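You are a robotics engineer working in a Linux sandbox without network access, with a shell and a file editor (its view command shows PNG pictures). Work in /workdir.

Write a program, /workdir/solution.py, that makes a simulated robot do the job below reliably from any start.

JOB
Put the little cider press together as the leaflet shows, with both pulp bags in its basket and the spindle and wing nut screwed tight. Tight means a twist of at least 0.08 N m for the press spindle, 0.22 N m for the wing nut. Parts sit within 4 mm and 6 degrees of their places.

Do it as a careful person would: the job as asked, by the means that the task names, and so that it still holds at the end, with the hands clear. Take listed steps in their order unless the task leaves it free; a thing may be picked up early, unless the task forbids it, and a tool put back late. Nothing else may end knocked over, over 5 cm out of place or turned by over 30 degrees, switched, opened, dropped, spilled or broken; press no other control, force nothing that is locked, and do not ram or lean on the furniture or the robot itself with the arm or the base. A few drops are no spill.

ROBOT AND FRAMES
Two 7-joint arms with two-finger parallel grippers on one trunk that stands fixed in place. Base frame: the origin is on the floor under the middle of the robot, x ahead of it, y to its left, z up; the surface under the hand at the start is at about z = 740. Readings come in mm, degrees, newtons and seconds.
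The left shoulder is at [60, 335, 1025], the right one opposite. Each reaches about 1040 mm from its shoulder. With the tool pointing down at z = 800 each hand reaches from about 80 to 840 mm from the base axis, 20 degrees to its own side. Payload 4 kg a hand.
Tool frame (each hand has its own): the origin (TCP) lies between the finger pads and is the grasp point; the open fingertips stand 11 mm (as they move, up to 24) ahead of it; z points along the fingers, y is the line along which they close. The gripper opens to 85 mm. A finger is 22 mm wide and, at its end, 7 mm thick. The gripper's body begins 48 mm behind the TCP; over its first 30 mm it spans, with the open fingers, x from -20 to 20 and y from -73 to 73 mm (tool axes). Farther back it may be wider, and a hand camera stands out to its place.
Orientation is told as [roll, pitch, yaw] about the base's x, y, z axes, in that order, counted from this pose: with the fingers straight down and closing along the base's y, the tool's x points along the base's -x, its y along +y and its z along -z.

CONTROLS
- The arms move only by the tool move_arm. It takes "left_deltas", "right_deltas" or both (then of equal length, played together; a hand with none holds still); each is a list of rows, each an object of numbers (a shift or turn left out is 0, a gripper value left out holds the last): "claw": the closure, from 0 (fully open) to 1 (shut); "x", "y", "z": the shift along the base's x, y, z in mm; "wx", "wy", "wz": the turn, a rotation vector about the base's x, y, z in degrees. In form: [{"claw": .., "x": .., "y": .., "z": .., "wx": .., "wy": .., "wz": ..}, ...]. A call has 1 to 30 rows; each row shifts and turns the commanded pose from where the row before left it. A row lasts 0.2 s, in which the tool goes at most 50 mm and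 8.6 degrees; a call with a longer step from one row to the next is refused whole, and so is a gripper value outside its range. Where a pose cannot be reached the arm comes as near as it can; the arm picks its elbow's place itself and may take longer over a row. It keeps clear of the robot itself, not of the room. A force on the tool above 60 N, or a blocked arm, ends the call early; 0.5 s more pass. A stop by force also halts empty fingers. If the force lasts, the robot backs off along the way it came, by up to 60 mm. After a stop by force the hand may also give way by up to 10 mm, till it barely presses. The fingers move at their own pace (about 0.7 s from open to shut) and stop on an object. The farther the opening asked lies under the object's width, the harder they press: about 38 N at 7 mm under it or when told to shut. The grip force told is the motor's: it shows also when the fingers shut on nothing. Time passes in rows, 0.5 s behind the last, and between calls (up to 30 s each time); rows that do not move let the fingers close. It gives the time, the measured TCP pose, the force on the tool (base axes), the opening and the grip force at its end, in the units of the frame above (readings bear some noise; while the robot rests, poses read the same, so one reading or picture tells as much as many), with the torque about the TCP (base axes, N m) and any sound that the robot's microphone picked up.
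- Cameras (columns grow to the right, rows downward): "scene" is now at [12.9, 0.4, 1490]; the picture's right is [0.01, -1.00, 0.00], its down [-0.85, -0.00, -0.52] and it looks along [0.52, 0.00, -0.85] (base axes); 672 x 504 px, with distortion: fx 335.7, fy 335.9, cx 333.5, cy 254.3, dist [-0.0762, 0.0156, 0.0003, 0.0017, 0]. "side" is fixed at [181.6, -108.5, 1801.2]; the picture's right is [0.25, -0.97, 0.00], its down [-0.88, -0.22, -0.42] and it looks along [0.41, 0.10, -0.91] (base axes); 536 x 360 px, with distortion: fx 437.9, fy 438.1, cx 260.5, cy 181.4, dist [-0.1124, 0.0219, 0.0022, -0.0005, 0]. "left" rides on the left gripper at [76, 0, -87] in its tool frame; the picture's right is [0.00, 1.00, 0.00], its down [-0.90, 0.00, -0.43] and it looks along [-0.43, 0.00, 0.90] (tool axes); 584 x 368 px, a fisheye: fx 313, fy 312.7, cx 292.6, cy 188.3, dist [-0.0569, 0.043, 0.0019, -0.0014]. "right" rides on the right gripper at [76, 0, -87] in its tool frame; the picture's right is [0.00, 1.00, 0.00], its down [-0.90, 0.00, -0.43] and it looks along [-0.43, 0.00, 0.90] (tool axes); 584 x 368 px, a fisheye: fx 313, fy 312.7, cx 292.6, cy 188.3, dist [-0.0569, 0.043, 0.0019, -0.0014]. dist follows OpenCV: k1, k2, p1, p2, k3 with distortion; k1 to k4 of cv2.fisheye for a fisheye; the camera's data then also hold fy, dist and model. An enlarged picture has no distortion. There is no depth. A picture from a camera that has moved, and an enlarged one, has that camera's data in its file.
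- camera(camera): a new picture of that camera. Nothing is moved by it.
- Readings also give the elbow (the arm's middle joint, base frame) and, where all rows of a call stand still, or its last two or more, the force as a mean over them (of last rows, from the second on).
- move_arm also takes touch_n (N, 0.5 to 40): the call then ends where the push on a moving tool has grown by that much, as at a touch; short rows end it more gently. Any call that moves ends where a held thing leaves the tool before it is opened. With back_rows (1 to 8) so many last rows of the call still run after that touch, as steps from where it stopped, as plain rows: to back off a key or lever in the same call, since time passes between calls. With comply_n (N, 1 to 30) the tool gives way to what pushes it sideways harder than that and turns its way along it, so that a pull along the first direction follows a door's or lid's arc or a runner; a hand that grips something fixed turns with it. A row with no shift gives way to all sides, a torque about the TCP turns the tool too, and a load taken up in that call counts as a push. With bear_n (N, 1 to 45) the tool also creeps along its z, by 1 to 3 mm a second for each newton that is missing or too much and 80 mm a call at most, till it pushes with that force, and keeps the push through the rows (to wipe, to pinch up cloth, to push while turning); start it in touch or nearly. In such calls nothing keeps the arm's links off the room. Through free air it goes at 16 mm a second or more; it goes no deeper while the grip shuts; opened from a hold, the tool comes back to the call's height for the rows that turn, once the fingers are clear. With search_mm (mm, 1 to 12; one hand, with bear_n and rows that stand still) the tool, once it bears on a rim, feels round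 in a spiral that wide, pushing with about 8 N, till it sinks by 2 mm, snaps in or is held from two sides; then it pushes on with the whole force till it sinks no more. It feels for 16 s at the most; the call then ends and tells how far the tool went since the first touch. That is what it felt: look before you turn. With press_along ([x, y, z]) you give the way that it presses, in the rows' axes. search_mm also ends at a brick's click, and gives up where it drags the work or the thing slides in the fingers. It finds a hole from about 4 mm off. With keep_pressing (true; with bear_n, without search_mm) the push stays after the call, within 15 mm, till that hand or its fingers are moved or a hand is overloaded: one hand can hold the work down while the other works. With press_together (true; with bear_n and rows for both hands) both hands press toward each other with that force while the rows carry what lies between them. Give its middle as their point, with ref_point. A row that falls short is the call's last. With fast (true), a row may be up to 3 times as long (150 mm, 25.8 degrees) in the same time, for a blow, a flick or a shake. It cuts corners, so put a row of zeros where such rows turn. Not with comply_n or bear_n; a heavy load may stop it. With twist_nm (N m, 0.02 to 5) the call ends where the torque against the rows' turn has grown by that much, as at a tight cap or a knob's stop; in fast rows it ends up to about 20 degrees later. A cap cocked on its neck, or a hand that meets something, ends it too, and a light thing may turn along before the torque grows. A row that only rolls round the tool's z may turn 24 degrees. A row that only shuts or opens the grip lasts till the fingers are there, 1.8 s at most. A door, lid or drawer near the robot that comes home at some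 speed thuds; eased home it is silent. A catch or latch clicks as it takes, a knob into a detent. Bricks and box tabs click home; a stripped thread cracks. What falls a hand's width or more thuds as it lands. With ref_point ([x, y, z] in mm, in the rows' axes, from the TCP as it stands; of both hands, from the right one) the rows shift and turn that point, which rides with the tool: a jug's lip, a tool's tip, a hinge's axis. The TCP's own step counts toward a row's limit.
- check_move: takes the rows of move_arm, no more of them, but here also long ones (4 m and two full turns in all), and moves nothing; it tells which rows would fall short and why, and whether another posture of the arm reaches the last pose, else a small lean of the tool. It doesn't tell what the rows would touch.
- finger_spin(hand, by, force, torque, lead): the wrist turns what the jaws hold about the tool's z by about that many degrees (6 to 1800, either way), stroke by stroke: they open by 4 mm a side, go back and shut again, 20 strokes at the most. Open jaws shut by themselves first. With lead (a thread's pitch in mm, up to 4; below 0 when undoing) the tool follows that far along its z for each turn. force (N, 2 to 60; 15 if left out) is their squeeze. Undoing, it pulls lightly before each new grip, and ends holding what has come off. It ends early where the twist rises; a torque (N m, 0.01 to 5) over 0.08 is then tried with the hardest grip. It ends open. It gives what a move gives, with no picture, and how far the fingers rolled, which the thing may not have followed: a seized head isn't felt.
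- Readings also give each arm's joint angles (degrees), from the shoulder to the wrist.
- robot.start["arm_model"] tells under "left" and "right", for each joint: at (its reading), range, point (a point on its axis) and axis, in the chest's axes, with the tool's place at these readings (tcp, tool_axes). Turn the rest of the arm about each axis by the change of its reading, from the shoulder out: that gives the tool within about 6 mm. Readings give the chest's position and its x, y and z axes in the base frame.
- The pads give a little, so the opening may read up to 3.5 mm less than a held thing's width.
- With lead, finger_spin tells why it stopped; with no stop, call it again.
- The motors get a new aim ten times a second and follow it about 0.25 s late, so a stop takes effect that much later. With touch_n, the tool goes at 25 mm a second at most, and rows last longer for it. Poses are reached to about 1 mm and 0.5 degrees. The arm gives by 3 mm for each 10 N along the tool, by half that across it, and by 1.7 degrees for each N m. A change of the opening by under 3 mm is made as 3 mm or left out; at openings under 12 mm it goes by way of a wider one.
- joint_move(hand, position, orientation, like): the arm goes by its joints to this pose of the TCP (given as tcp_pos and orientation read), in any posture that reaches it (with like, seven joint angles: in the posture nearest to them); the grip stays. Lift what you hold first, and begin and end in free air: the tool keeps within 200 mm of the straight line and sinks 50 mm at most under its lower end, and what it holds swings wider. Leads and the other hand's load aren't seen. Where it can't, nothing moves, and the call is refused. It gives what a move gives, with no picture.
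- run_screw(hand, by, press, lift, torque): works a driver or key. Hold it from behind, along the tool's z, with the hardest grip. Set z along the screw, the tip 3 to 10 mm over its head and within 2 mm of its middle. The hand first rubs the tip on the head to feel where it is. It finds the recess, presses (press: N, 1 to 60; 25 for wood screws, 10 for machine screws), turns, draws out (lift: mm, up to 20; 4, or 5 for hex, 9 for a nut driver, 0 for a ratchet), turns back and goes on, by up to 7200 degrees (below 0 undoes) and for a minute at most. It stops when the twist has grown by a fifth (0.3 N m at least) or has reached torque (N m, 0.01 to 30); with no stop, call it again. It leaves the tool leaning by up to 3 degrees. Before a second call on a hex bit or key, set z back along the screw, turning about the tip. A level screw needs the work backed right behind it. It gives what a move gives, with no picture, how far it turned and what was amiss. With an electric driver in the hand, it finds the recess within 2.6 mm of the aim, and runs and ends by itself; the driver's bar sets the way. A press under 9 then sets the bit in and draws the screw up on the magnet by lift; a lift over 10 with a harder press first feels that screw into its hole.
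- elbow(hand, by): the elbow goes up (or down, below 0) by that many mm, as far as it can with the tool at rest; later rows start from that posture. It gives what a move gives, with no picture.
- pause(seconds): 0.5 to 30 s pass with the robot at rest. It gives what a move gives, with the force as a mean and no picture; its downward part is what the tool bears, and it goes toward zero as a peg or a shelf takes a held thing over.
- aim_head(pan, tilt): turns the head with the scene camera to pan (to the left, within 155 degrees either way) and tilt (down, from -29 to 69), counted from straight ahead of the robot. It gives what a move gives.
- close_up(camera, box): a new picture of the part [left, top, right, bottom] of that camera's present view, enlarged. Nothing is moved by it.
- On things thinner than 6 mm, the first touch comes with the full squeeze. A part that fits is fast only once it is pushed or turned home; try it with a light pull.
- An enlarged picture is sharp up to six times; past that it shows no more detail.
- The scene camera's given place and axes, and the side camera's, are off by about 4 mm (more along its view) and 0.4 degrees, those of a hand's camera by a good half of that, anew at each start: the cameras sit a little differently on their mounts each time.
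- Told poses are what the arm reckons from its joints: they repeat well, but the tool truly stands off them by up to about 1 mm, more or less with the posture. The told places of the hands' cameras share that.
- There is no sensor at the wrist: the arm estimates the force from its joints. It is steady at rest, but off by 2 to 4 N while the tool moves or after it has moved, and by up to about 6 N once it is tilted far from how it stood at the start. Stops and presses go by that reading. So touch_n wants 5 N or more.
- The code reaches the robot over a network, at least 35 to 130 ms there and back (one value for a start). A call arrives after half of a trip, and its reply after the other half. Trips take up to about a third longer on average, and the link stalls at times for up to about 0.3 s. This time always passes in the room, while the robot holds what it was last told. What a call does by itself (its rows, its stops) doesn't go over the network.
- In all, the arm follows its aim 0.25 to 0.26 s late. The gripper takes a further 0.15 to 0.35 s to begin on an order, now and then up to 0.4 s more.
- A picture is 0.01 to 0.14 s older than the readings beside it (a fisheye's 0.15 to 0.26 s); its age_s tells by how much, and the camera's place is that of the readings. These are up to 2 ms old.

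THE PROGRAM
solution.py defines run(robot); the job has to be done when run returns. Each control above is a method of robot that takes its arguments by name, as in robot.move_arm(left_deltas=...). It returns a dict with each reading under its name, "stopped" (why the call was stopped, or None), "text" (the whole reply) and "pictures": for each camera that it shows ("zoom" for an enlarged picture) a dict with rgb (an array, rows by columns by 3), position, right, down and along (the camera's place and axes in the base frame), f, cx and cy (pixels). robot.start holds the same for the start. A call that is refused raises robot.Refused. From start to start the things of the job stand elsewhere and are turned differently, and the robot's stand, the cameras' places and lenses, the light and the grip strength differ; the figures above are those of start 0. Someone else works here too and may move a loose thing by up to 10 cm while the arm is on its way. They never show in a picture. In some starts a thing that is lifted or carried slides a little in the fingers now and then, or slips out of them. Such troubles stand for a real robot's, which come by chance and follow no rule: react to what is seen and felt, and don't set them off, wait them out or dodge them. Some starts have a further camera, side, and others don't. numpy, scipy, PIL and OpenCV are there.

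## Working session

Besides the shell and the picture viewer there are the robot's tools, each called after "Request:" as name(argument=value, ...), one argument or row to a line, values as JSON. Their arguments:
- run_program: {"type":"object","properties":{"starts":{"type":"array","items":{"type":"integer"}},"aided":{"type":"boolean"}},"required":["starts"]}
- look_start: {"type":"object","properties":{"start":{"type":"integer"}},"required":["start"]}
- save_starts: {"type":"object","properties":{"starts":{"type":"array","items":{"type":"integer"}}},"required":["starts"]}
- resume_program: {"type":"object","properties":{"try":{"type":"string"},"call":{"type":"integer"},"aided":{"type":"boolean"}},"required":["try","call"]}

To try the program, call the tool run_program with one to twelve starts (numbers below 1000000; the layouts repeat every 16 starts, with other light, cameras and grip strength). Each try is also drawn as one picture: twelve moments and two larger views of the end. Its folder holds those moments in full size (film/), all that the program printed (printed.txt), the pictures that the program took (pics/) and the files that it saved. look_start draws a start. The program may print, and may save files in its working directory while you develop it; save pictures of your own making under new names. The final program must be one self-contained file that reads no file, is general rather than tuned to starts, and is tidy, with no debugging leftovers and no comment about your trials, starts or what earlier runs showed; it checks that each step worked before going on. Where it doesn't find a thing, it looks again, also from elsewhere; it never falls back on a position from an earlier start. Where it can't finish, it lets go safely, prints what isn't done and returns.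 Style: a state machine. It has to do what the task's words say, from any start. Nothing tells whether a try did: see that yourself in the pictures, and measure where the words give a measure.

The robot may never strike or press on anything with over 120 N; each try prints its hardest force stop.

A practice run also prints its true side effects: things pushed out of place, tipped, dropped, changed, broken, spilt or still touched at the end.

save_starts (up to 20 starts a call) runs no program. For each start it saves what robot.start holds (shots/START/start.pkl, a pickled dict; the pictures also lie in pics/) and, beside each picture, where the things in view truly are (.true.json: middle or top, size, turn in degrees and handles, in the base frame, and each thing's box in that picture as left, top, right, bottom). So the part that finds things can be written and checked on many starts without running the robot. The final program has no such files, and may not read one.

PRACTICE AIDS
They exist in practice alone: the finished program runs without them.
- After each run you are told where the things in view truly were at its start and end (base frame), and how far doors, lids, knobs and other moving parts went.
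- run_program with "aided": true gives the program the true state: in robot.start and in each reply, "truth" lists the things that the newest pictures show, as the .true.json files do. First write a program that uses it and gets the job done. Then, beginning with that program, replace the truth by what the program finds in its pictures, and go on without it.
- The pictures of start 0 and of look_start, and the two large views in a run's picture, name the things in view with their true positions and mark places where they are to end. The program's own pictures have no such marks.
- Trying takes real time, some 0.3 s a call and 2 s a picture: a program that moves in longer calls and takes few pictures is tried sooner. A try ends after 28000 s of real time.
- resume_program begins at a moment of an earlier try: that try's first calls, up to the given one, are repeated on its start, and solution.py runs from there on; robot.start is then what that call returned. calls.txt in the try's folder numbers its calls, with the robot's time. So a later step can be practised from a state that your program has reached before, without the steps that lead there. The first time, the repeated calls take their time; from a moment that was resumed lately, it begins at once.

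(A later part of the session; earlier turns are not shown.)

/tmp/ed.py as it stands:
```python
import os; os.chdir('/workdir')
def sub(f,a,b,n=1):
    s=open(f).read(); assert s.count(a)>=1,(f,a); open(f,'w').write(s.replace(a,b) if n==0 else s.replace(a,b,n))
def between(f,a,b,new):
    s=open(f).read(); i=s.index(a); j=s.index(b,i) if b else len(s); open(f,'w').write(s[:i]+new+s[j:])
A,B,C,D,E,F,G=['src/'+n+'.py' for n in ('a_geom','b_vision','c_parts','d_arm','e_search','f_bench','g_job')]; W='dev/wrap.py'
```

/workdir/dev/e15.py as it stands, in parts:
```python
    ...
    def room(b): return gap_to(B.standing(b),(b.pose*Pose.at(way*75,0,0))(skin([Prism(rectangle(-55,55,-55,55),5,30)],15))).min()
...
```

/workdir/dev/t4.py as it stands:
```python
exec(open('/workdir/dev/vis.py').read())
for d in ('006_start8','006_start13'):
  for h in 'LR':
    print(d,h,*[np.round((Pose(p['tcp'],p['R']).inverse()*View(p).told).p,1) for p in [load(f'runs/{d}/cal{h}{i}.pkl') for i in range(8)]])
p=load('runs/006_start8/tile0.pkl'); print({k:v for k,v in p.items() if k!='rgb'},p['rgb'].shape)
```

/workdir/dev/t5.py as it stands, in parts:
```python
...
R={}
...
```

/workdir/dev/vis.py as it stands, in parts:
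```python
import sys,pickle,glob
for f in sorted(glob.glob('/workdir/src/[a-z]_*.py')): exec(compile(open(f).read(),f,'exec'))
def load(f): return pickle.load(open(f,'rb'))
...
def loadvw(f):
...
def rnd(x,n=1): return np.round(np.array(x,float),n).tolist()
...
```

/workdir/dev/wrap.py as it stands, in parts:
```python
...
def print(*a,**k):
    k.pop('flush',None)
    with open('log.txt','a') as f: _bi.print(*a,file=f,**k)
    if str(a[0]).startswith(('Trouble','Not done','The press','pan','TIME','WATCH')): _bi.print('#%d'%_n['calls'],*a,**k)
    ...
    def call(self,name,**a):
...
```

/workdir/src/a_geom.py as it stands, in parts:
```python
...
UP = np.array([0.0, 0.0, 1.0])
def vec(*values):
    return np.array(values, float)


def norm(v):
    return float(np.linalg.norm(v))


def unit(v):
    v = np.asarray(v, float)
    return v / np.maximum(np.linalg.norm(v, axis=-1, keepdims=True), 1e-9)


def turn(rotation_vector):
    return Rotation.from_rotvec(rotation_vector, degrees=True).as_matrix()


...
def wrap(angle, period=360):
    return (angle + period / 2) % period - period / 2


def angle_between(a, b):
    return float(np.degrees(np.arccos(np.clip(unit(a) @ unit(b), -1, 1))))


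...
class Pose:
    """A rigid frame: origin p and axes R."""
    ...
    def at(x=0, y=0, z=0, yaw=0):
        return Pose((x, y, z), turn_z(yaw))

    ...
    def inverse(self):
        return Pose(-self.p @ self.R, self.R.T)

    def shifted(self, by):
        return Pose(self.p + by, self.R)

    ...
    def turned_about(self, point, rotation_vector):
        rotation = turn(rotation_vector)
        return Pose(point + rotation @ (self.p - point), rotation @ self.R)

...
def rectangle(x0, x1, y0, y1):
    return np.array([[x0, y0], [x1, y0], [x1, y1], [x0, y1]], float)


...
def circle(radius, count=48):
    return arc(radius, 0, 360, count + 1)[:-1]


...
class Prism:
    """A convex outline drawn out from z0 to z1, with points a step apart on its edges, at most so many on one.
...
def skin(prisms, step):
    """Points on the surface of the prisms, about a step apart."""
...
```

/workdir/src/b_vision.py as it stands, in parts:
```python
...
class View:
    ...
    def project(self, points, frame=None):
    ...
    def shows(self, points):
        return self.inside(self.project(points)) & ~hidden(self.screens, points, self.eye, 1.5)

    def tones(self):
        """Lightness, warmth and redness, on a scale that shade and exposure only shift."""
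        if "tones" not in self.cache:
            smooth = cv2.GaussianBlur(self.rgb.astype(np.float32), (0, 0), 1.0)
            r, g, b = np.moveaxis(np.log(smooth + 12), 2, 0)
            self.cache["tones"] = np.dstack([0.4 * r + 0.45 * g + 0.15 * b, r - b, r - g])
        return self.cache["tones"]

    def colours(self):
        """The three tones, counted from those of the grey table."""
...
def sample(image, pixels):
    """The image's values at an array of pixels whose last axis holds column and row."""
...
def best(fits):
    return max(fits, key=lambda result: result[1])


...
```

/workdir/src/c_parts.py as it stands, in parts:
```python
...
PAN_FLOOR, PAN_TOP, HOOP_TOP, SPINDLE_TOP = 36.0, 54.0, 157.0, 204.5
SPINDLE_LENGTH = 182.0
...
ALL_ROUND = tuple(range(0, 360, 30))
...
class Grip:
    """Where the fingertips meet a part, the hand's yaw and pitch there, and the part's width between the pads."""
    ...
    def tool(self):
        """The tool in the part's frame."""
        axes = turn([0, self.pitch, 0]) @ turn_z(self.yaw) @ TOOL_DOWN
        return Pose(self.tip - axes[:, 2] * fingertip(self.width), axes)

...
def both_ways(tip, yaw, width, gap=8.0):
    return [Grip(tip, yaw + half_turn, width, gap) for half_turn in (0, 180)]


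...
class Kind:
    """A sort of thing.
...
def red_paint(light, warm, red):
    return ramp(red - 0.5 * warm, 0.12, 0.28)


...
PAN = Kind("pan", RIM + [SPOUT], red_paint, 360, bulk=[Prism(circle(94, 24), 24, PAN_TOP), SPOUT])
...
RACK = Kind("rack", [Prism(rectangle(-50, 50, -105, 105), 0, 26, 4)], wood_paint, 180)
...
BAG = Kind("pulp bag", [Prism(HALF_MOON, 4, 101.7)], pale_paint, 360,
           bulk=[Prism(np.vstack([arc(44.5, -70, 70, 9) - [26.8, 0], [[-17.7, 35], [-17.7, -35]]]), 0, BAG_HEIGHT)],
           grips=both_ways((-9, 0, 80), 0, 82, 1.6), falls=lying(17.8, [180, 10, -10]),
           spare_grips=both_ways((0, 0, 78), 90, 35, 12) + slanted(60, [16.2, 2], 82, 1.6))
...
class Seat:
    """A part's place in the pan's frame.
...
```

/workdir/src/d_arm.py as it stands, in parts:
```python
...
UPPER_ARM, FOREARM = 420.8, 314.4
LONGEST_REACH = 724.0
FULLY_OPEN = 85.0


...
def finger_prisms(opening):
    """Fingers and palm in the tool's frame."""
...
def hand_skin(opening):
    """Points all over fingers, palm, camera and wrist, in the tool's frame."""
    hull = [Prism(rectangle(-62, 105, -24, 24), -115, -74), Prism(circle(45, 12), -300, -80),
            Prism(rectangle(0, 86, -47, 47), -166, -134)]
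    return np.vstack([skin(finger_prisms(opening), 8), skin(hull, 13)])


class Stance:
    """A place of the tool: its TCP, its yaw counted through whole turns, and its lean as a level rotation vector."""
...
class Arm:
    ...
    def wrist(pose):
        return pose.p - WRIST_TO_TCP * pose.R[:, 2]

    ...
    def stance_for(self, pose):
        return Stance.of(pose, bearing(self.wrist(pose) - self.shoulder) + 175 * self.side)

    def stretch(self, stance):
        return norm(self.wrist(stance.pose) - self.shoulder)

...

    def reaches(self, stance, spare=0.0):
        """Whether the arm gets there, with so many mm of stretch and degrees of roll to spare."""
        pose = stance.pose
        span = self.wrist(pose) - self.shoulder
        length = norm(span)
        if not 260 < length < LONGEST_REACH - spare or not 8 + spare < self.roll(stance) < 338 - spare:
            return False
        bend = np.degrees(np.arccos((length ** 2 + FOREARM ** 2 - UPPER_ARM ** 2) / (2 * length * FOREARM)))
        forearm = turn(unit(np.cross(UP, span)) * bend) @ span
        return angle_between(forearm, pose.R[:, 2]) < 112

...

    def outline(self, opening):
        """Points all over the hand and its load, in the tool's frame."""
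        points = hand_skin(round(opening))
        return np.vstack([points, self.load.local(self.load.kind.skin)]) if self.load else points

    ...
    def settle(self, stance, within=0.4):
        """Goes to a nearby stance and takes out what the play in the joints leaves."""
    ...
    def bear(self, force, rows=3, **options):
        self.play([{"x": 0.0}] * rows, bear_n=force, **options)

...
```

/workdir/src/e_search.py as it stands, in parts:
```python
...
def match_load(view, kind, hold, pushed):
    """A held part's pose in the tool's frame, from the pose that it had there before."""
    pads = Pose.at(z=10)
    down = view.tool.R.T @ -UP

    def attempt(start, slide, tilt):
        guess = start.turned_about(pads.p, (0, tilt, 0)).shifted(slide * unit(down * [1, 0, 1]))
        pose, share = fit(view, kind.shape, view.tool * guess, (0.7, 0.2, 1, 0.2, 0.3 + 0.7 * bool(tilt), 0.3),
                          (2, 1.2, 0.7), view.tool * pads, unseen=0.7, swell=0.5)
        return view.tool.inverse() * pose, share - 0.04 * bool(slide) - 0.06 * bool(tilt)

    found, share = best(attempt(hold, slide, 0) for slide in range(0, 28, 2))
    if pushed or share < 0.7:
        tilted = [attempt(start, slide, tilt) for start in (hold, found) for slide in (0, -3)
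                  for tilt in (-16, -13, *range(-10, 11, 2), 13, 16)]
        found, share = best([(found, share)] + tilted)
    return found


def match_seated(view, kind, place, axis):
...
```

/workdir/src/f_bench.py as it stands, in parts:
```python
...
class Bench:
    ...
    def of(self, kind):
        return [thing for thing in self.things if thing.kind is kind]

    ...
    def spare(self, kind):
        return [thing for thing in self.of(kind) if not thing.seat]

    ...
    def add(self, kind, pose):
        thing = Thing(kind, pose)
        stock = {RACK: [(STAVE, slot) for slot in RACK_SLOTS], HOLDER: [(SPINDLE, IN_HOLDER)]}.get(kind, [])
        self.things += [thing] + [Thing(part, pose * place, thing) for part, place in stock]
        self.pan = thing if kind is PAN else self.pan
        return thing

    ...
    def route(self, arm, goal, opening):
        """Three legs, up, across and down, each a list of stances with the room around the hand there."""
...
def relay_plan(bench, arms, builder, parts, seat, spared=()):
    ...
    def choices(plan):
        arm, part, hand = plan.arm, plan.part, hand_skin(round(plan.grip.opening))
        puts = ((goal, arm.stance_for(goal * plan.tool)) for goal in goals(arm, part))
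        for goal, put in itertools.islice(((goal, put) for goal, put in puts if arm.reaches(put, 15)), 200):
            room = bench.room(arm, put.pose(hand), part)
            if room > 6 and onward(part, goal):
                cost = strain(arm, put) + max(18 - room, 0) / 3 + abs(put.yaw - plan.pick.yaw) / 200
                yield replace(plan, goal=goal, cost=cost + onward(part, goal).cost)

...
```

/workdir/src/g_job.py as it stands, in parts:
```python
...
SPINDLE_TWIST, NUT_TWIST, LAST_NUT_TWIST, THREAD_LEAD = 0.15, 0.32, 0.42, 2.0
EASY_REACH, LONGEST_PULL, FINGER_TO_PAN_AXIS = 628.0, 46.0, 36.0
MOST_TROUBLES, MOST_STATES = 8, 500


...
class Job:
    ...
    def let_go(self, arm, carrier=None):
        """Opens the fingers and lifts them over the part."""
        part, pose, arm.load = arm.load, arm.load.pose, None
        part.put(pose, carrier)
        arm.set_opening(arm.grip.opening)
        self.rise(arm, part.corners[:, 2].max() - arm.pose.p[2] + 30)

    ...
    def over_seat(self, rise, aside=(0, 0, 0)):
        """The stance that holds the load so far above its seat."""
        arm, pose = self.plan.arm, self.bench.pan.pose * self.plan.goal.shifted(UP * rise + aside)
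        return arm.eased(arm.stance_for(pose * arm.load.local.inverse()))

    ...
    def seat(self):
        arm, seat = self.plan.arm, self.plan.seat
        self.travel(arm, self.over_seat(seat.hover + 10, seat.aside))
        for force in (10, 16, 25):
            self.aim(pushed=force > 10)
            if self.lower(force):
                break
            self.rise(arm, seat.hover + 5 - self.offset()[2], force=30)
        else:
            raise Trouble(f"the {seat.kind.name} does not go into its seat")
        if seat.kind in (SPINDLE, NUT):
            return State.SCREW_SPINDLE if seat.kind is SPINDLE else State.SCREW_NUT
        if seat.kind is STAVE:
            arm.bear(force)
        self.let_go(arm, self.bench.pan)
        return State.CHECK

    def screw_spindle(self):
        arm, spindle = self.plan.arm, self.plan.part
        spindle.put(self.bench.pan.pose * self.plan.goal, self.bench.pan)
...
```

View /workdir/runs/036_start22/v0125_load.png

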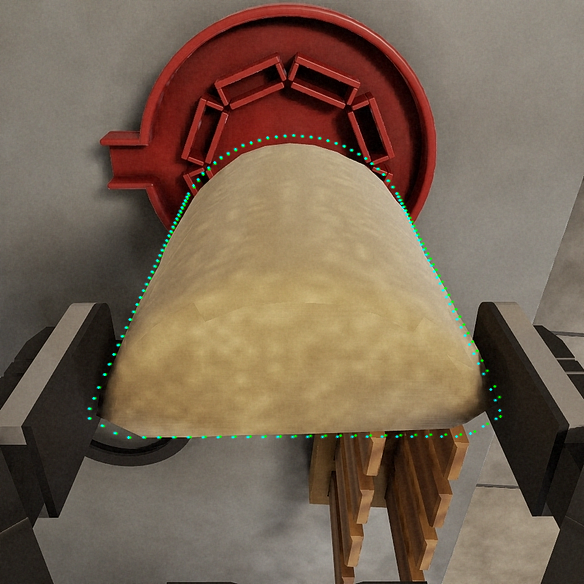

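```bash
cd /workdir; cat > /tmp/p.py <<'E'
exec(open('/tmp/ed.py').read())
between(D,'    def reaches(self, stance, spare=0.0):','    def outline(self, opening):','''    def cramped(self, stance):
        """Whether the wrist would come too near the shoulder or bend too far."""
        pose = stance.pose
        span = self.wrist(pose) - self.shoulder
        length = min(norm(span), LONGEST_REACH)
        if length < 260 + 2 * norm(stance.lean):
            return True
        bend = np.degrees(np.arccos((length ** 2 + FOREARM ** 2 - UPPER_ARM ** 2) / (2 * length * FOREARM)))
        forearm = turn(unit(np.cross(UP, span)) * bend) @ span
        return angle_between(forearm, pose.R[:, 2]) > 112

    def reaches(self, stance, spare=0.0):
        """Whether the arm gets there, with so many mm of stretch and degrees of roll to spare."""
        return (self.stretch(stance) < LONGEST_REACH - spare and 8 + spare < self.roll(stance) < 338 - spare
                and not self.cramped(stance))

    def eased(self, stance, spare=1.0):
        """The stance, brought within reach.

        A cramped hand leans less; a far one leans toward the shoulder, about the fingertips or the load's foot.
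        """
        for _ in range(12):
            if norm(stance.lean) < 20 or not self.cramped(stance):
                break
            stance = Stance(stance.p, stance.yaw, 0.93 * stance.lean)
        pivot = stance.pose(self.load.local.p if self.load else vec(0, 0, 22))
        for _ in range(4):
            excess = self.stretch(stance) - (LONGEST_REACH - spare)
            if excess < 0.2:
                break
            axis = unit(np.cross(UP, self.shoulder - pivot))
            angle = np.degrees(excess / norm(self.wrist(stance.pose) - pivot))
            stance = Stance.of(stance.pose.turned_about(pivot, axis * angle), stance.yaw)
        roll = self.roll(stance)
        return Stance(stance.p, stance.yaw + self.side * (np.clip(roll, 9, 337) - roll), stance.lean)

''')
sub(F,'''        for goal, put in itertools.islice(((goal, put) for goal, put in puts if arm.reaches(put, 15)), 200):
''','''        puts = (pair for pair in puts if arm.reaches(pair[1], 15) and not arm.cramped(pair[1].shifted(UP * 50)))
        for goal, put in itertools.islice(puts, 200):
''')
sub(G,'''EASY_REACH, LONGEST_PULL, FINGER_TO_PAN_AXIS = 628.0, 46.0, 36.0
''','''EASY_REACH, LONGEST_PULL, FINGER_TO_PAN_AXIS = 628.0, 46.0, 36.0
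BAG_TUCK = 1.5
''')
sub(G,'''            arm.bear(force)
        self.let_go(arm, self.bench.pan)
''','''            arm.bear(force)
        if seat.kind is BAG:
            # Near the spindle, the bag's foot clears the sockets as it slides down.
            arm.settle(self.over_seat(seat.release, -BAG_TUCK * unit(seat.aside)), 0.3)
        self.let_go(arm, self.bench.pan)
''')
E
python3 /tmp/p.py; cat /tmp/t5.py; cat > /tmp/s3.py <<'E'
exec(open('/workdir/dev/vis.py').read())
import re,os
for d in sorted(glob.glob('runs/03[346]_start*'))[int(sys.argv[1])::2]:
    L=open(d+'/log.txt').read().split('\n'); kind=None
    for l in L:
        if ' PICK ' in l: kind=l.split(' PICK ')[1][:4]
        if 'DROP' in l or 'knock' in l: break
        m=re.match(r'\s+#(\d+) load .*TRUE-est (.*)',l)
        if m and kind=='pulp':
            v,b=loadvw(d+'/v%04d_load.vw'%int(m[1])); hold=v.tool.inverse()*b[1][1]
            e=np.array(eval(m[2].split(' yaw')[0])); tm=b[0][1](BAG.middle)+e
            out=[]
            for p in (0,1):
                h=v.tool*match_load(v,BAG,hold,p); out.append('foot %s mid err %s tilt %.1f'%(rnd((b[1][1].inverse()*h).p),rnd(h.R.T@(tm-h(BAG.middle))),h.tilt))
            print(d[5:],'g%+.0f'%hold.R[0,0],m[2].split('tilt')[1],out[0],'|',out[1] if out[1]!=out[0] else '',flush=True)
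E
(timeout 500 python3 /tmp/s3.py 0 > /tmp/o0 & timeout 500 python3 /tmp/s3.py 1 > /tmp/o1; wait); cat /tmp/o0 /tmp/o1 | sort -k2,2
```

```text
exec(open('/workdir/dev/vis.py').read())
for run in ('036_start18','036_start31','036_start36'):
    f=states(run,'SET_DOWN'); f=f[0] if '36_start36' not in run else f[1]; j=state(f); P=j.plan; a=P.arm; B=j.bench
    put=a.stance_for(P.goal.shifted(UP*(P.part.kind.lift+5))*P.tool)
    print(run,f[-20:],a.name,P.grip.pitch,'from',rnd(a.goal.p,0),round(a.goal.yaw),rnd(a.goal.lean,0),'to',rnd(put.p,0),round(put.yaw),rnd(put.lean,0))
    for dz in (0,130):
        row=[]
        for s in [a.goal.shifted(UP*dz)]+a.goal.shifted(UP*dz).steps(put.shifted(UP*dz),90,25):
            e=a.eased(s); pose=e.pose; span=a.wrist(pose)-a.shoulder; length=norm(span)
            bend=np.degrees(np.arccos((length**2+FOREARM**2-UPPER_ARM**2)/(2*length*FOREARM))); fo=turn(unit(np.cross(UP,span))*bend)@span
            row.append('%d/%d/%d'%(length,a.roll(e),angle_between(fo,pose.R[:,2])))
        print('  ',dz,' '.join(row))
033_start16 g+0  0/0.5 foot [-0.2, -1.5, -0.9] mid err [-0.4, -1.3, 1.0] tilt 0.5 | foot [-0.5, -2.3, -2.2] mid err [-0.3, -0.7, 2.3] tilt 0.8
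033_start19 g+0  0/0.2 foot [0.9, -0.4, -1.2] mid err [-0.3, 0.5, 1.6] tilt 1.3 | 
033_start19 g+0  0/0.8 foot [-0.4, -2.4, -1.2] mid err [-0.0, 0.1, 2.0] tilt 0.8 | foot [-0.4, -3.4, -1.8] mid err [-0.0, 0.7, 2.7] tilt 1.2
033_start23 g+0  0/0.6 foot [-0.2, 1.3, -1.0] mid err [-0.4, 0.8, 2.0] tilt 0.6 | foot [-0.4, 2.3, -1.6] mid err [-0.4, 0.2, 2.7] tilt 1.0
033_start23 g+0  0/0.8 foot [-0.4, 1.1, -1.0] mid err [-0.1, 2.3, 2.0] tilt 0.7 | foot [-0.6, 2.5, -2.0] mid err [0.0, 1.4, 3.0] tilt 1.3
033_start27 g+0  0/0.1 foot [0.8, -1.7, -1.1] mid err [0.7, -0.4, 0.1] tilt 0.1 | foot [1.1, -1.8, -0.8] mid err [0.3, -0.4, -0.2] tilt 0.1
033_start33 g+0  1/0.5 foot [-0.1, 1.8, -0.4] mid err [0.6, 0.8, 1.0] tilt 0.5 | foot [-0.1, 2.5, -0.8] mid err [0.6, 0.4, 1.4] tilt 0.7
033_start36 g+0  1/0.7 foot [0.3, -2.4, -1.1] mid err [0.4, -1.4, 2.0] tilt 0.7 | 
034_start65 g+0  0/0.8 foot [-0.0, 1.7, -0.6] mid err [-0.8, 0.6, -0.1] tilt 0.8 | foot [-0.1, 2.3, -1.1] mid err [-0.9, 0.4, 0.3] tilt 1.1
034_start67 g+0  1/0.3 foot [-0.0, 2.6, -2.1] mid err [0.7, 0.3, 2.5] tilt 0.4 | foot [-0.2, 3.8, -3.0] mid err [0.6, -0.7, 3.4] tilt 0.7
034_start72 g+0  1/0.6 foot [-0.2, -0.7, -2.1] mid err [1.0, -1.5, 2.2] tilt 0.6 | foot [-0.3, -1.9, -3.3] mid err [1.0, -0.4, 3.4] tilt 0.4
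034_start75 g+0  1/0.3 foot [-0.3, -2.0, -1.2] mid err [0.8, -0.5, 2.0] tilt 0.3 | foot [-0.1, -1.9, -1.1] mid err [0.6, -0.7, 1.9] tilt 0.4
036_start16 g+0  0/0.6 foot [-0.4, -2.5, -2.0] mid err [0.1, -1.0, 2.0] tilt 0.6 | foot [-0.5, -3.1, -2.8] mid err [0.1, -0.5, 2.9] tilt 0.8
036_start22 g+0  1/0.6 foot [1.4, -0.0, -2.7] mid err [0.3, 1.4, 3.0] tilt 0.6 | 
033_start16 g+1  0/0.2 foot [-0.7, 0.3, 0.1] mid err [-0.9, 0.2, 1.0] tilt 0.2 | foot [-0.2, 0.5, 2.3] mid err [-1.2, 0.1, -1.2] tilt 0.4
033_start19 g+1  0/0.9 foot [-0.7, 0.5, -2.0] mid err [-1.1, -0.3, 2.0] tilt 0.9 | foot [0.7, 0.1, 2.3] mid err [-2.0, 0.0, -2.2] tilt 0.4
033_start27 g+1  0/0.5 foot [-0.5, 0.3, -0.0] mid err [1.4, -1.7, -1.0] tilt 0.5 | foot [0.2, 0.2, 1.4] mid err [0.3, -1.5, -2.4] tilt 0.4
033_start33 g+1  0/0.1 foot [-0.7, 0.2, 0.8] mid err [-0.2, -0.2, -0.3] tilt 0.3 | foot [0.1, 0.2, 2.0] mid err [-1.2, -0.1, -1.5] tilt 0.4
033_start36 g+1  0/0.4 foot [-0.3, 0.1, 0.1] mid err [-0.9, 1.1, 1.0] tilt 0.4 | foot [0.4, 0.2, 1.6] mid err [-2.0, 1.0, -0.5] tilt 0.1
033_start36 g+1  0/0.6 foot [-0.3, 0.3, 0.8] mid err [0.9, -0.1, -1.2] tilt 0.6 | foot [-0.2, 0.3, 0.9] mid err [0.8, -0.1, -1.3] tilt 0.6
034_start65 g+1  0/0.3 foot [-0.5, -0.1, 0.6] mid err [0.0, -0.1, -1.0] tilt 0.3 | foot [0.3, -0.2, 1.8] mid err [-0.8, -0.0, -2.2] tilt 0.3
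034_start67 g+1  0/0.4 foot [-0.6, -0.0, 0.6] mid err [0.9, 0.3, 0.0] tilt 0.4 | foot [0.6, -0.2, 2.2] mid err [-0.3, 0.4, -1.6] tilt 0.3
034_start68 g+1  0/0.4 foot [-0.7, -0.1, 0.4] mid err [0.0, 1.0, -0.0] tilt 0.4 | foot [-0.2, -0.1, 1.3] mid err [-0.6, 0.9, -0.9] tilt 0.3
034_start68 g+1  3/0.5 foot [1.0, 0.1, 0.2] mid err [-3.1, -0.7, -1.9] tilt 0.6 | foot [-3.0, -0.1, -0.0] mid err [-1.5, -0.6, -1.8] tilt 2.3
034_start70 g+1  0/0.3 foot [-0.8, -0.0, 1.1] mid err [0.0, -0.1, -1.0] tilt 0.3 | foot [-0.2, -0.0, 1.9] mid err [-0.6, -0.0, -1.8] tilt 0.4
034_start72 g+1  2/1.0 foot [-1.3, -0.3, 0.4] mid err [-1.8, -0.5, -1.0] tilt 1.0 | foot [-2.7, -0.1, 0.4] mid err [-1.4, -0.5, -1.1] tilt 2.0
034_start73 g+1  0/0.4 foot [-0.8, 0.1, 0.6] mid err [2.0, 0.5, 0.0] tilt 0.4 | foot [0.2, 0.4, 2.1] mid err [0.8, 0.4, -1.4] tilt 0.2
034_start75 g+1  0/0.5 foot [-0.9, 0.3, 0.5] mid err [-0.0, -0.0, 0.0] tilt 0.5 | 
034_start76 g+1  0/0.1 foot [-0.7, 0.2, 0.4] mid err [-1.2, 0.6, 0.1] tilt 0.1 | foot [-0.8, 0.1, 0.2] mid err [-1.0, 0.5, 0.3] tilt 0.1
034_start78 g+1  0/0.2 foot [-0.1, -0.1, 0.9] mid err [1.0, -0.1, -1.0] tilt 0.2 | foot [0.6, -0.1, 2.1] mid err [0.1, -0.2, -2.2] tilt 0.4
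036_start16 g+1  0/0.6 foot [-0.8, 0.1, -0.2] mid err [-0.7, 1.2, 1.2] tilt 0.6 | foot [0.2, 0.3, 2.3] mid err [-2.1, 1.1, -1.4] tilt 0.3
036_start17 g+1  0/0.3 foot [-0.9, 0.1, 0.8] mid err [-1.9, -0.0, -1.0] tilt 0.3 | 
036_start22 g+1  3/0.7 foot [-0.3, -0.2, 0.3] mid err [-0.9, 0.1, -2.0] tilt 0.8 | foot [-2.4, 0.2, 0.4] mid err [-0.2, -0.1, -2.0] tilt 2.4
036_start72 g+1  1/1.3 foot [-2.0, 0.1, 0.6] mid err [-0.9, -0.2, -1.0] tilt 1.3 | foot [-2.6, 0.2, 0.1] mid err [-0.5, -0.3, -0.5] tilt 1.5
034_start67 g-0  0/0.3 foot [-0.3, -0.4, 0.8] mid err [-0.8, -0.7, -0.2] tilt 0.4 | foot [-0.1, -3.4, -0.4] mid err [-0.9, 0.8, 1.1] tilt 2.0
034_start68 g-0  0/0.4 foot [0.1, -2.4, -1.6] mid err [-0.2, -2.3, 1.9] tilt 0.5 | foot [0.1, -3.5, -2.4] mid err [-0.3, -1.7, 2.7] tilt 1.1
034_start70 g-0  0/0.3 foot [-0.3, -2.0, -1.3] mid err [0.9, -0.6, 2.0] tilt 0.3 | 
034_start70 g-0  1/0.5 foot [-0.1, 1.2, -2.9] mid err [-0.2, -1.0, 3.7] tilt 0.8 | foot [0.1, 1.2, -3.5] mid err [-0.3, -1.4, 4.2] tilt 1.2
034_start73 g-0  0/0.7 foot [0.3, 1.8, -0.5] mid err [1.0, 1.8, 1.0] tilt 0.7 | foot [0.3, 3.3, -1.7] mid err [1.0, 0.8, 2.2] tilt 1.3
034_start73 g-0  1/0.2 foot [-0.9, -1.9, 4.0] mid err [-0.3, 0.6, -3.3] tilt 0.2 | 
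034_start77 g-0  1/0.3 foot [0.0, 1.2, -6.3] mid err [-0.3, 2.8, -0.5] tilt 0.3 | foot [-0.0, 1.8, -6.9] mid err [-0.3, 2.3, 0.1] tilt 0.4
034_start78 g-0  1/0.3 foot [1.1, -1.8, -1.0] mid err [-1.1, 0.8, 1.9] tilt 0.2 | foot [1.2, -2.1, -1.1] mid err [-1.2, 0.9, 2.0] tilt 0.5
034_start78 g-0  1/0.5 foot [-1.3, -0.0, -0.6] mid err [0.1, 0.2, 1.8] tilt 0.5 | 
033_start19 g-1  0/0.8 foot [-0.9, 0.3, 2.3] mid err [1.0, 0.3, -2.0] tilt 0.7 | 
033_start23 g-1  0/0.9 foot [-0.0, 1.2, 0.5] mid err [2.1, -1.1, 0.9] tilt 0.9 | foot [-0.2, 1.5, 0.8] mid err [2.3, -1.2, 0.6] tilt 1.0
033_start23 g-1  1/1.8 foot [0.6, 0.3, 2.1] mid err [1.8, 0.0, 0.1] tilt 1.8 | 
033_start27 g-1  0/0.6 foot [1.4, 0.1, 0.2] mid err [1.3, 0.3, -1.9] tilt 0.6 | foot [0.1, 0.3, 2.3] mid err [2.3, 0.2, -4.1] tilt 0.3
033_start33 g-1  0/1.0 foot [0.9, -0.1, -0.2] mid err [2.1, 1.0, -0.0] tilt 1.0 | foot [-0.2, 0.2, 1.8] mid err [3.1, 0.9, -2.0] tilt 1.0
034_start65 g-1  0/0.2 foot [0.4, -0.3, -0.1] mid err [0.9, 1.0, 1.1] tilt 0.2 | foot [0.5, -0.3, -0.1] mid err [0.9, 1.0, 1.1] tilt 0.2
034_start67 g-1  0/1.1 foot [1.0, 0.2, -0.1] mid err [-0.1, -0.0, 0.1] tilt 1.1 | 
034_start70 g-1  0/0.2 foot [0.1, -0.5, -0.0] mid err [1.0, -0.1, 1.0] tilt 0.3 | 
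034_start72 g-1  0/0.7 foot [-0.2, 0.1, 2.0] mid err [1.7, 1.5, -1.2] tilt 0.7 | 
034_start73 g-1  0/0.1 foot [-0.3, -0.7, 2.0] mid err [0.1, -0.1, -0.9] tilt 0.2 | 
034_start76 g-1  0/1.0 foot [-0.3, -0.3, 1.2] mid err [2.1, -0.3, -0.9] tilt 1.0 | 
034_start77 g-1  0/0.4 foot [1.2, -1.1, -2.3] mid err [0.8, 1.2, 2.0] tilt 1.2 | 
034_start77 g-1  0/0.6 foot [0.5, 0.1, 0.9] mid err [0.6, -1.2, -1.5] tilt 0.6 | 
034_start78 g-1  0/0.1 foot [-0.2, -0.7, -0.1] mid err [-0.8, 1.2, 0.8] tilt 0.1 | foot [-0.2, 0.3, 1.7] mid err [-0.2, 0.4, -0.9] tilt 0.7
036_start21 g-1  0/1.0 foot [1.3, 0.0, -0.0] mid err [-0.1, 1.1, -1.0] tilt 1.1 | 
036_start26 g-1  0/0.9 foot [0.7, -0.0, 0.7] mid err [1.2, -0.9, -1.0] tilt 1.0 | 
```

```bash
cd /workdir; cat > /tmp/p.py <<'E'
exec(open('/tmp/ed.py').read())
sub(E,'''    if pushed or share < 0.7:
''','''    if pushed or share < 0.7 or kind is BAG:
''')
sub(E,'''        found, share = best([(found, share)] + tilted)
    return found
''','''        found, share = best([(found, share)] + tilted)
    # Its rounded edges make a bag seem a little nearer to the camera than it is.
    return found.shifted(vec(-0.9, 0, 0)) if kind is BAG else found
''')
sub(G,'BAG_TUCK = 1.5','BAG_TUCK = 1.2')
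E
python3 /tmp/p.py
cat > /tmp/lint.py <<'E'
import ast,re,glob,collections
src=''.join(open(f).read() for f in sorted(glob.glob('/workdir/src/[a-z]_*.py'))); t=ast.parse(src)
words=collections.Counter(re.findall(r'[A-Za-z_]\w*',re.sub(r'""".*?"""','',src,flags=re.S)))
defs=set()
for n in ast.walk(t):
    if isinstance(n,(ast.FunctionDef,ast.ClassDef)): defs.add(n.name)
    if isinstance(n,ast.Name) and isinstance(n.ctx,ast.Store): defs.add(n.id)
    if isinstance(n,ast.Attribute) and isinstance(n.ctx,ast.Store): defs.add(n.attr)
    if isinstance(n,ast.alias): defs.add(n.asname or n.name)
print('once:',sorted(d for d in defs if words[d]<2))
loads={n.attr for n in ast.walk(t) if isinstance(n,ast.Attribute) and isinstance(n.ctx,ast.Load)}
print('attrs never read:',{n.attr for n in ast.walk(t) if isinstance(n,ast.Attribute) and isinstance(n.ctx,ast.Store)}-loads)
for f in ast.walk(t):
    if isinstance(f,ast.FunctionDef):
        st={n.id for n in ast.walk(f) if isinstance(n,ast.Name) and isinstance(n.ctx,ast.Store)}|{a.arg for a in f.args.args}
        ld={n.id for n in ast.walk(f) if isinstance(n,ast.Name) and isinstance(n.ctx,ast.Load)}
        if st-ld-{'_','self'}: print('unused in',f.name,st-ld-{'_','self'})
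for f in sorted(glob.glob('/workdir/src/[a-z]_*.py')):
    for i,l in enumerate(open(f)):
        if len(l.rstrip('\n'))>120: print(f[13:],i+1,l.rstrip())
E
python3 /tmp/lint.py; cat /tmp/t4.py; cat dev/fake.py | head -70
```

```text
once: ['FULLY_OPEN', '__call__', '__mul__', '__post_init__', 'calibrate', 'check', 'choose', 'find_pan', 'finish', 'give_up', 'pull_pan', 'recover', 'screw_nut', 'screw_spindle', 'seek', 'set_down', 'square_bag']
attrs never read: set()
unused in red_paint {'light'}
unused in wood_paint {'light'}
unused in pale_paint {'light'}
unused in walnut_paint {'light'}
unused in brass_paint {'light'}
unused in iron_paint {'red'}
c_parts.py 3 # ---------------------------------------------------------------- the parts, each in its own frame with z = 0 at its foot
c_parts.py 133 SPINDLE = Kind("spindle", [Prism(circle(7, 24), 13.5, SPINDLE_LENGTH - 2, 2), Prism(circle(5, 24), 3, SPINDLE_LENGTH, 2)],
c_parts.py 148               None, 0, bulk=[Prism(circle(28.5, 16), 0, 8)], grips=[Grip((0, 0, 1.8), angle, 57) for angle in ALL_ROUND])
c_parts.py 180         [Seat(BAG, Pose.at(27 * s, 0, PAN_FLOOR, 90 - 90 * s), 126, release=42.5, aside=(16 * s, 0, 0)) for s in (1, -1)],
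e_search.py 125         points = np.moveaxis(np.mgrid[nearest + 10:nearest - 150:-2.5, -350:351:10, 0:1], 0, -1)[:, :, 0] + UP * self.level
e_search.py 204         paints = [red_paint(*np.moveaxis(sample(np.dstack(view.colours()), view.project(points)), 1, 0))[view.shows(points)]
f_bench.py 60             return Kind("pan", PAN.shape + [Prism(circle(63, 12), PAN_FLOOR, HOOP_TOP, mute=True)], red_paint, 360, PAN.bulk)
g_job.py 128             if self.bench.route(arm, stance, arm.opening) and self.bench.room(arm, stance.pose(arm.outline(arm.opening))) > 20:
g_job.py 252         builder, helper = sorted(self.arms, key=lambda arm: norm((bench.of(RACK) + [bench.pan])[0].pose.p - arm.shoulder))
g_job.py 259         sightings = [(view, pose * Pose.at(yaw=45 * round(wrap(guess.yaw - pose.yaw) / 45))) for view, pose in sightings]
g_job.py 435             reply = self.link.call("finger_spin", hand=arm.name, by=720, force=20, torque=SPINDLE_TWIST, lead=THREAD_LEAD)
g_job.py 519             stances = [arm.stance_for(place * grip.tool) for grip in both_ways((x + opening / 2, 31 * end, height), 90, opening)]
import sys; sys.argv=['x']
src=open('/workdir/dev/fake.py').read().split("if sys.argv[1]=='stats'")[0]; exec(src)
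import time
for n in range(0,16,2):
  for kind in (BAG,STAVE):
    g=np.random.default_rng(n); L=ALL[n]; R=Fake(load(f'/workdir/shots/{n%16}/start.pkl')); J=J2(R); B=J.bench; B.overview=V()
    for k,p in L: B.add(k,p)
    c=L[0][1].p; o=hull(np.vstack([t.corners for t in B.things])); B.area=hull(np.vstack([o,o*[0,1]+[c[0]-120,0]]))
    J.builder,J.helper=J.arms; part=B.of(kind)[n//2%2]; home=part.middle
    for _ in range(500):
        rest=kind.falls[g.integers(len(kind.falls))]; p=Pose.at(yaw=g.uniform(0,360))*rest; p=p.shifted(flat(home+g.uniform(-1,1,3)*(70 if kind is BAG else 150)-p(kind.middle))+UP*740)
        if gap_to(B.standing(part),p(kind.skin)).min()>8: break
    part.put(p); seat=B.steps[3 if kind is BAG else 0][0]; t=time.time()
    for a in J.arms: J.park(a)
    P=relay_plan(B,J.arms,J.builder,[part],seat) or righting_plan(B,J.arms,J.builder,[part],seat)
    msg=''
    if P:
        J.plan=P
        try: J.st='pick'; J.pick(); J.st='set_down'; J.set_down(); msg='ok'
        except Trouble as e: msg=str(e)
    builtins.print(n,kind.name,rnd(p(kind.middle),0),P and (P.arm.name,P.grip.pitch,ps(P.goal)),msg,'%.0fs'%(time.time()-t),flush=True)
"""Kinematic stand-in: checks the planner on the 16 layouts."""
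exec(open('/workdir/dev/vis.py').read())
import time,builtins
def print(*a,**k):
    if not str(a[0]).startswith('The press'): builtins.print(*a,**k)
EXTRA={0:((666,169),(537,-332),(858,-354)),1:((618,327),(663,-168),(446,-276)),2:((715,219),(753,-228),(490,-100)),3:((621,275),(687,33),(457,-155)),5:((558,311),(632,-194),(330,-100)),6:((664,313),(745,-251),(605,-238)),7:((670,222),(600,-130),(561,-256)),9:((670,218),(588,-106),(446,-38)),10:((623,316),(539,1),(615,-259)),11:((725,364),(704,-140),(736,-5)),14:((716,203),(839,-357),(586,-330)),15:((674,315),(761,-85),(757,-233)),
 4:((570,300),(680,-200),(480,-220)),8:((667,266),(650,-380),(640,-60)),12:((610,350),(560,-300),(400,-200)),13:((660,230),(600,-350),(720,-80))}
class Fake:
    class Refused(Exception): pass
    def __init__(s,st):
        s.start=st; s.r=dict(st); s.t=0; s.calls=0
    def move_arm(s,left_deltas=None,right_deltas=None,**o):
        h='left' if left_deltas else 'right'; rows=left_deltas or right_deltas; r=s.r; s.calls+=1
        assert 1<=len(rows)<=30
        p=np.array(r[h+'_tcp_pos'],float); R=Rotation.from_euler('xyz',r[h+'_orientation'],degrees=True).as_matrix(); stop=None
        for row in rows:
            d=vec(*[row.get(k,0) for k in 'xyz']); w=vec(*[row.get(k,0) for k in ('wx','wy','wz')])
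            assert norm(d)<=50 and norm(w)<=8.6,row
            p=p+d; R=turn(w)@R; s.t+=max(.2,norm(d)/25*('touch_n' in o))
            if 'claw' in row:
                op=float(np.interp(row['claw'],[0,.25,.5,.7,.85,1],[85.2,64.3,42.4,25.2,12.4,0])); s.t+=.8
                r[h+'_opening']=op if op>1 or not J.plan else J.plan.grip.width
            if 'touch_n' in o and J.floor(h,p,R): stop='touch'; break
        if 'twist_nm' in o: stop='torque twist'; p[2]-=17*('bear_n' in o)
        s.t+=.6
        r[h+'_tcp_pos']=p; r[h+'_orientation']=Rotation.from_matrix(R).as_euler('xyz',degrees=True)
        A=J.arms[h=='right']; pose=Pose(p,R@TOOL_DOWN); w=A.wrist(pose); r[h+'_elbow']=(w+A.shoulder)/2+UP*200
        ja=list(r[h+'_joint angles']); ja[6]=180-A.roll(A.stance_for(pose)); r[h+'_joint angles']=ja
        return dict(r,stopped=stop)
    def finger_spin(s,**o): return dict(s.r,stopped='twist')
class J2(Job):
    def floor(s,h,p,R):
        A=s.arms[h=='right']; pose=Pose(p,R@TOOL_DOWN)
        if not A.load: return s.st in('calibrate','pull_pan') and pose(vec(0,0,24))[2]<776
        foot=(pose*A.load.local).p
        if s.st=='seat' and A.load.kind is not BAG:
            sp=s.bench.pan.pose(s.plan.goal.p); return norm(flat(foot-sp))<15 and foot[2]<sp[2]+s.plan.seat.release+3*(norm(flat(foot-sp))>6)
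        return s.st=='set_down' and foot[2]<740
    def survey(s):
        for a in s.arms: s.park(a)
        return s.onward()
    def pan_sightings(s,arm,vp):
        ok=[bool(s.look_from_above(arm,s.bench.pan.pose(vec(0,0,54)),125,d,r)) for d,r in vp]
        if sum(ok)<.6*len(ok): raise Trouble('views %s %s'%(arm.name,ok))
    def calibrate(s):
        s.pan_sightings(s.arms[0],[(260,(40,70)),(180,(110,130)),(250,(180,200)),(180,(250,230)),(230,(320,290))])
        s.touch_pan_floor(s.arms[0],s.bench.pan.pose.p,bearing(s.bench.pan.pose.p-s.arms[0].shoulder)+175); s.rise(s.arms[0],30)
        s.pan_sightings(s.arms[1],[(270,(30,60)),(200,(100,70)),(240,(190,150))]); s.builder,s.helper=s.arms; s.pan_is_sure=True; return State.PULL_PAN
    def sight(s,*a): pass
    def look_at_load(s,*a,**k): pass
    def look_at_pan(s,*a): pass
class V:
    screens=[]
    def clutter(s,sp,r): return np.zeros(len(sp))
Arm.look=lambda s,*a: V()
match_pan=lambda v,sh,p,*a:(p,1.)
match_seated=lambda v,k,p,a:(p*Pose.at(yaw=-8*(k is BAG and J.corrections==0 and RUNS%3==0)),1.)
fit=lambda v,sh,p,*a,**k:(p,1.)
def layout(n):
    T=truth(n); c=np.mean([p.p for k,p in T if k=='stave'],0)
    L=[(dict(pan=PAN,hoop=HOOP,bag=BAG,board=BOARD,block=BLOCK)[k],p) for k,p in T if k!='stave']
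    return [(RACK,Pose.at(c[0],c[1],740))]+L+[(k,Pose.at(*p,740,n*37*(k is NUT))) for k,p in zip((HOLDER,NUT,WASHER),EXTRA[n])]
ALL=[layout(n) for n in range(16)]
def random_layout(seed):
    g=np.random.default_rng(seed); a,b=ALL[g.integers(16)],ALL[g.integers(16)]; d=a[0][1].p-b[0][1].p
    rel=np.array([(p*Pose(k.middle)).p-L[0][1].p for L in ALL for k,p in L if k in (BAG,BOARD,BLOCK,NUT,WASHER)])[:,:2]; H=hull(rel)
    out=[(k,p.shifted(d)*Pose.at(yaw=g.uniform(0,360)*(k is PAN))) for k,p in b if k in (RACK,PAN,HOOP,HOLDER)]
    c=a[0][1].p
    for k in (BAG,BAG,BOARD,BOARD,BLOCK,BLOCK,NUT,WASHER):
        for _ in range(3000):
```

```bash
cd /workdir; cat > /tmp/p.py <<'E'
exec(open('/tmp/ed.py').read())
sub(D,'FULLY_OPEN = 85.0\n','')
sub(C,"# ---------------------------------------------------------------- the parts, each in its own frame with z = 0 at its foot","# ---------------------------------------------------------------- the parts, each in a frame at its foot")
sub(C,'''SPINDLE = Kind("spindle", [Prism(circle(7, 24), 13.5, SPINDLE_LENGTH - 2, 2), Prism(circle(5, 24), 3, SPINDLE_LENGTH, 2)],
''','''SPINDLE = Kind("spindle", [Prism(circle(7, 24), 13.5, SPINDLE_LENGTH - 2, 2),
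                           Prism(circle(5, 24), 3, SPINDLE_LENGTH, 2)],
''')
sub(C,'''              None, 0, bulk=[Prism(circle(28.5, 16), 0, 8)], grips=[Grip((0, 0, 1.8), angle, 57) for angle in ALL_ROUND])
''','''              None, 0, bulk=[Prism(circle(28.5, 16), 0, 8)],
              grips=[Grip((0, 0, 1.8), angle, 57) for angle in ALL_ROUND])
''')
sub(C,'''        [Seat(BAG, Pose.at(27 * s, 0, PAN_FLOOR, 90 - 90 * s), 126, release=42.5, aside=(16 * s, 0, 0)) for s in (1, -1)],
''','''        [Seat(BAG, Pose.at(27 * s, 0, PAN_FLOOR, 90 - 90 * s), 126, release=42.5, aside=(16 * s, 0, 0))
         for s in (1, -1)],
''')
sub(E,'''        points = np.moveaxis(np.mgrid[nearest + 10:nearest - 150:-2.5, -350:351:10, 0:1], 0, -1)[:, :, 0] + UP * self.level
        light = sample(self.view.tones(), self.view.project(points))[..., 0]
''','''        points = np.moveaxis(np.mgrid[nearest + 10:nearest - 150:-2.5, -350:351:10, 0:1], 0, -1)[:, :, 0]
        light = sample(self.view.tones(), self.view.project(points + UP * self.level))[..., 0]
''')
sub(E,'''        paints = [red_paint(*np.moveaxis(sample(np.dstack(view.colours()), view.project(points)), 1, 0))[view.shows(points)]
                  for view in views]
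''','''        paints = [red_paint(*sample(np.dstack(view.colours()), view.project(points)).T)[view.shows(points)]
                  for view in views]
''')
sub(F,'''            return Kind("pan", PAN.shape + [Prism(circle(63, 12), PAN_FLOOR, HOOP_TOP, mute=True)], red_paint, 360, PAN.bulk)
''','''            basket = Prism(circle(63, 12), PAN_FLOOR, HOOP_TOP, mute=True)
            return Kind("pan", PAN.shape + [basket], red_paint, 360, PAN.bulk)
''')
sub(G,'''            if self.bench.route(arm, stance, arm.opening) and self.bench.room(arm, stance.pose(arm.outline(arm.opening))) > 20:
''','''            hand = stance.pose(arm.outline(arm.opening))
            if self.bench.room(arm, hand) > 20 and self.bench.route(arm, stance, arm.opening):
''')
sub(G,'''        builder, helper = sorted(self.arms, key=lambda arm: norm((bench.of(RACK) + [bench.pan])[0].pose.p - arm.shoulder))
''','''        source = (bench.of(RACK) + [bench.pan])[0]
        builder, helper = sorted(self.arms, key=lambda arm: norm(source.pose.p - arm.shoulder))
''')
sub(G,'''        sightings = [(view, pose * Pose.at(yaw=45 * round(wrap(guess.yaw - pose.yaw) / 45))) for view, pose in sightings]
''','''        sightings = [(view, pose * Pose.at(yaw=45 * round(wrap(guess.yaw - pose.yaw) / 45)))
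                     for view, pose in sightings]
''')
sub(G,'''            reply = self.link.call("finger_spin", hand=arm.name, by=720, force=20, torque=SPINDLE_TWIST, lead=THREAD_LEAD)
''','''            reply = self.link.call("finger_spin", hand=arm.name, by=720, force=20, torque=SPINDLE_TWIST,
                                   lead=THREAD_LEAD)
''')
sub(G,'''            stances = [arm.stance_for(place * grip.tool) for grip in both_ways((x + opening / 2, 31 * end, height), 90, opening)]
''','''            grips = both_ways((x + opening / 2, 31 * end, height), 90, opening)
            stances = [arm.stance_for(place * grip.tool) for grip in grips]
''')
sub(D,'''    hull = [Prism(rectangle(-62, 105, -24, 24), -115, -74), Prism(circle(45, 12), -300, -80),
            Prism(rectangle(0, 86, -47, 47), -166, -134)]
    return np.vstack([skin(finger_prisms(opening), 8), skin(hull, 13)])''','''    body = [Prism(rectangle(-62, 105, -24, 24), -115, -74), Prism(circle(45, 12), -300, -80),
            Prism(rectangle(0, 86, -47, 47), -166, -134)]
    return np.vstack([skin(finger_prisms(opening), 8), skin(body, 13)])''')
E
python3 /tmp/p.py; python3 /tmp/lint.py | tail -3; cp -r src /tmp/src_bak8; (timeout 500 python3 /tmp/t4.py > /tmp/o0 2>&1 & timeout 500 python3 dev/fake.py 0 1 2 3 4 5 6 7 8 9 10 11 12 13 14 15 > /tmp/o1 2>&1; wait); cat /tmp/o0 /tmp/o1 | cut -c1-200; timeout 100 python3 /tmp/t5.py
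```

```text
unused in walnut_paint {'light'}
unused in brass_paint {'light'}
unused in iron_paint {'red'}
0 pulp bag [750.0, -174.0, 758.0] ('left', -50, '(500.0 -160.0 740.0 yaw 30.0 tilt 0.0)') ok 1s
0 stave [452.0, 47.0, 745.0] None  0s
2 pulp bag [748.0, -482.0, 758.0] ('right', -50, '(560.0 -20.0 740.0 yaw 90.0 tilt 0.0)') ok 0s
2 stave [510.0, 138.0, 745.0] ('left', 60, '(500.0 120.0 740.0 yaw -120.0 tilt 0.0)') ok 0s
4 pulp bag [578.0, -126.0, 758.0] ('left', -50, '(580.0 -100.0 740.0 yaw -120.0 tilt 0.0)') ok 1s
4 stave [550.0, 188.0, 745.0] None  0s
6 pulp bag [448.0, -279.0, 758.0] ('left', -50, '(460.0 80.0 740.0 yaw 30.0 tilt 0.0)') ok 1s
6 stave [399.0, 317.0, 745.0] None  0s
8 pulp bag [487.0, -62.0, 758.0] ('left', 50, '(460.0 -80.0 740.0 yaw -120.0 tilt 0.0)') ok 1s
8 stave [469.0, 164.0, 745.0] ('right', 50, '(440.0 140.0 740.0 yaw 180.0 tilt 0.0)') ok 0s
10 pulp bag [381.0, -161.0, 758.0] ('left', -50, '(660.0 200.0 740.0 yaw 60.0 tilt 0.0)') ok 1s
10 stave [579.0, 256.0, 745.0] None  0s
12 pulp bag [613.0, 4.0, 758.0] ('left', -50, '(620.0 20.0 740.0 yaw 60.0 tilt 0.0)') ok 1s
12 stave [381.0, 275.0, 745.0] None  0s
14 pulp bag [773.0, -269.0, 758.0] ('right', -50, '(500.0 -60.0 740.0 yaw -60.0 tilt 0.0)') ok 0s
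14 stave [687.0, 300.0, 745.0] None  0s
0 ok 941s cpu 13 p bag:r>(520,-180)L0 p bag:l>(680,60)L10 board:r>(481,-208)L0 block:r>(520,-180)L0 block:r>(520,-180)L2 asher:r>(500,-200)L15 g nut:r>(500,-200)L0
1 ok 803s cpu 8 board:r>(552,-181)L0 asher:r>(420,-240)L0 g nut:r>(580,-120)L0
2 ok 1028s cpu 10 p bag:r>(600,-80)L0 p bag:r>(580,-80)L17 board:r>(556,-100)L0 board:r>(600,-56)L0 block:r>(520,-180)L0 block:r>(580,-120)L0 g nut:r>(580,-120)L0
3 ok 915s cpu 10 p bag:r>(600,-100)L0 p bag:r>(620,-60)L8 board:r>(552,-79)L0 board:r>(581,-152)L0 block:r>(560,-140)L0 block:r>(560,-140)L0
4 ok 821s cpu 8 p bag:r>(560,-140)L0 block:r>(380,-260)L0 g nut:r>(580,-120)L0
5 ok 908s cpu 10 p bag:r>(440,-240)L0 board:r>(440,-264)L0 block:r>(620,-60)L0 g nut:r>(560,-140)L0
6 ok 825s cpu 8 p bag:r>(460,-220)L0 p bag:l>(680,400)L10 asher:r>(540,-160)L0 g nut:r>(600,-100)L0
7 ok 908s cpu 9 p bag:r>(460,100)L0 p bag:r>(460,100)L0 block:r>(460,-220)L0 block:r>(520,-140)L0 asher:r>(500,-180)L0
8 ok 940s cpu 9 p bag:r>(500,-80)L0 board:r>(501,-188)L0 block:r>(460,-220)L0 block:r>(540,-160)L0 g nut:r>(500,-200)L0
9 ok 890s cpu 9 p bag:r>(460,120)L0 p bag:r>(460,80)L10 board:r>(480,-116)L0 block:r>(520,-180)L0 block:r>(520,-180)L0
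10 ok 775s cpu 8 board:r>(621,-112)L0 asher:r>(540,-160)L0
11 ok 932s cpu 10 p bag:l>(640,0)L10 board:r>(539,-132)L0 block:r>(580,-120)L0 asher:r>(660,0)L7 g nut:r>(620,-60)L0
12 ok 778s cpu 7 block:r>(620,-60)L0 g nut:r>(520,-180)L0
13 ok 856s cpu 9 p bag:r>(460,-220)L0 block:r>(560,-140)L0 asher:r>(560,-140)L0 g nut:r>(500,-200)L0
14 ok 988s cpu 11 p bag:r>(500,-60)L0 p bag:l>(720,300)L15 board:r>(564,-160)L0 block:r>(580,-120)L8 block:r>(600,-100)L3 asher:r>(540,-160)L0 g nut:r>(580,-120)L11
15 ok 891s cpu 10 p bag:r>(600,-80)L0 board:r>(492,-179)L0 block:r>(540,-160)L0 asher:r>(580,-120)L0 g nut:r>(640,-40)L5
036_start18 8/st0108_SET_DOWN.pk right -50 from [756.0, -124.0, 787.0] -179 [11.0, -39.0, 0.0] to [512.0, -7.0, 828.0] -210 [25.0, 43.0, -0.0]
   0 523/196/5 563/203/26 614/211/56 659/218/81 690/227/102
   130 538/196/11 590/203/43 643/211/72 682/218/96 697/228/111
036_start31 1/st0112_SET_DOWN.pk left 50 from [578.0, -71.0, 794.0] 119 [-35.0, -20.0, 0.0] to [498.0, -49.0, 857.0] 210 [-25.0, 43.0, 0.0]
   0 480/148/20 523/163/31 570/180/49 616/197/67 660/214/85 697/232/103
   130 499/148/23 548/163/42 597/180/62 643/197/81 682/214/98 706/234/111
036_start36 6/st0121_SET_DOWN.pk right 60 from [373.0, 161.0, 794.0] 0 [-0.0, 30.0, 0.0] to [418.0, -80.0, 854.0] 0 [-0.0, -60.0, 0.0]
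   0 682/46/89 575/49/58 464/55/33 357/63/33 327/53/26
   130 702/46/104 609/49/76 508/55/53 400/63/42 352/59/39
```

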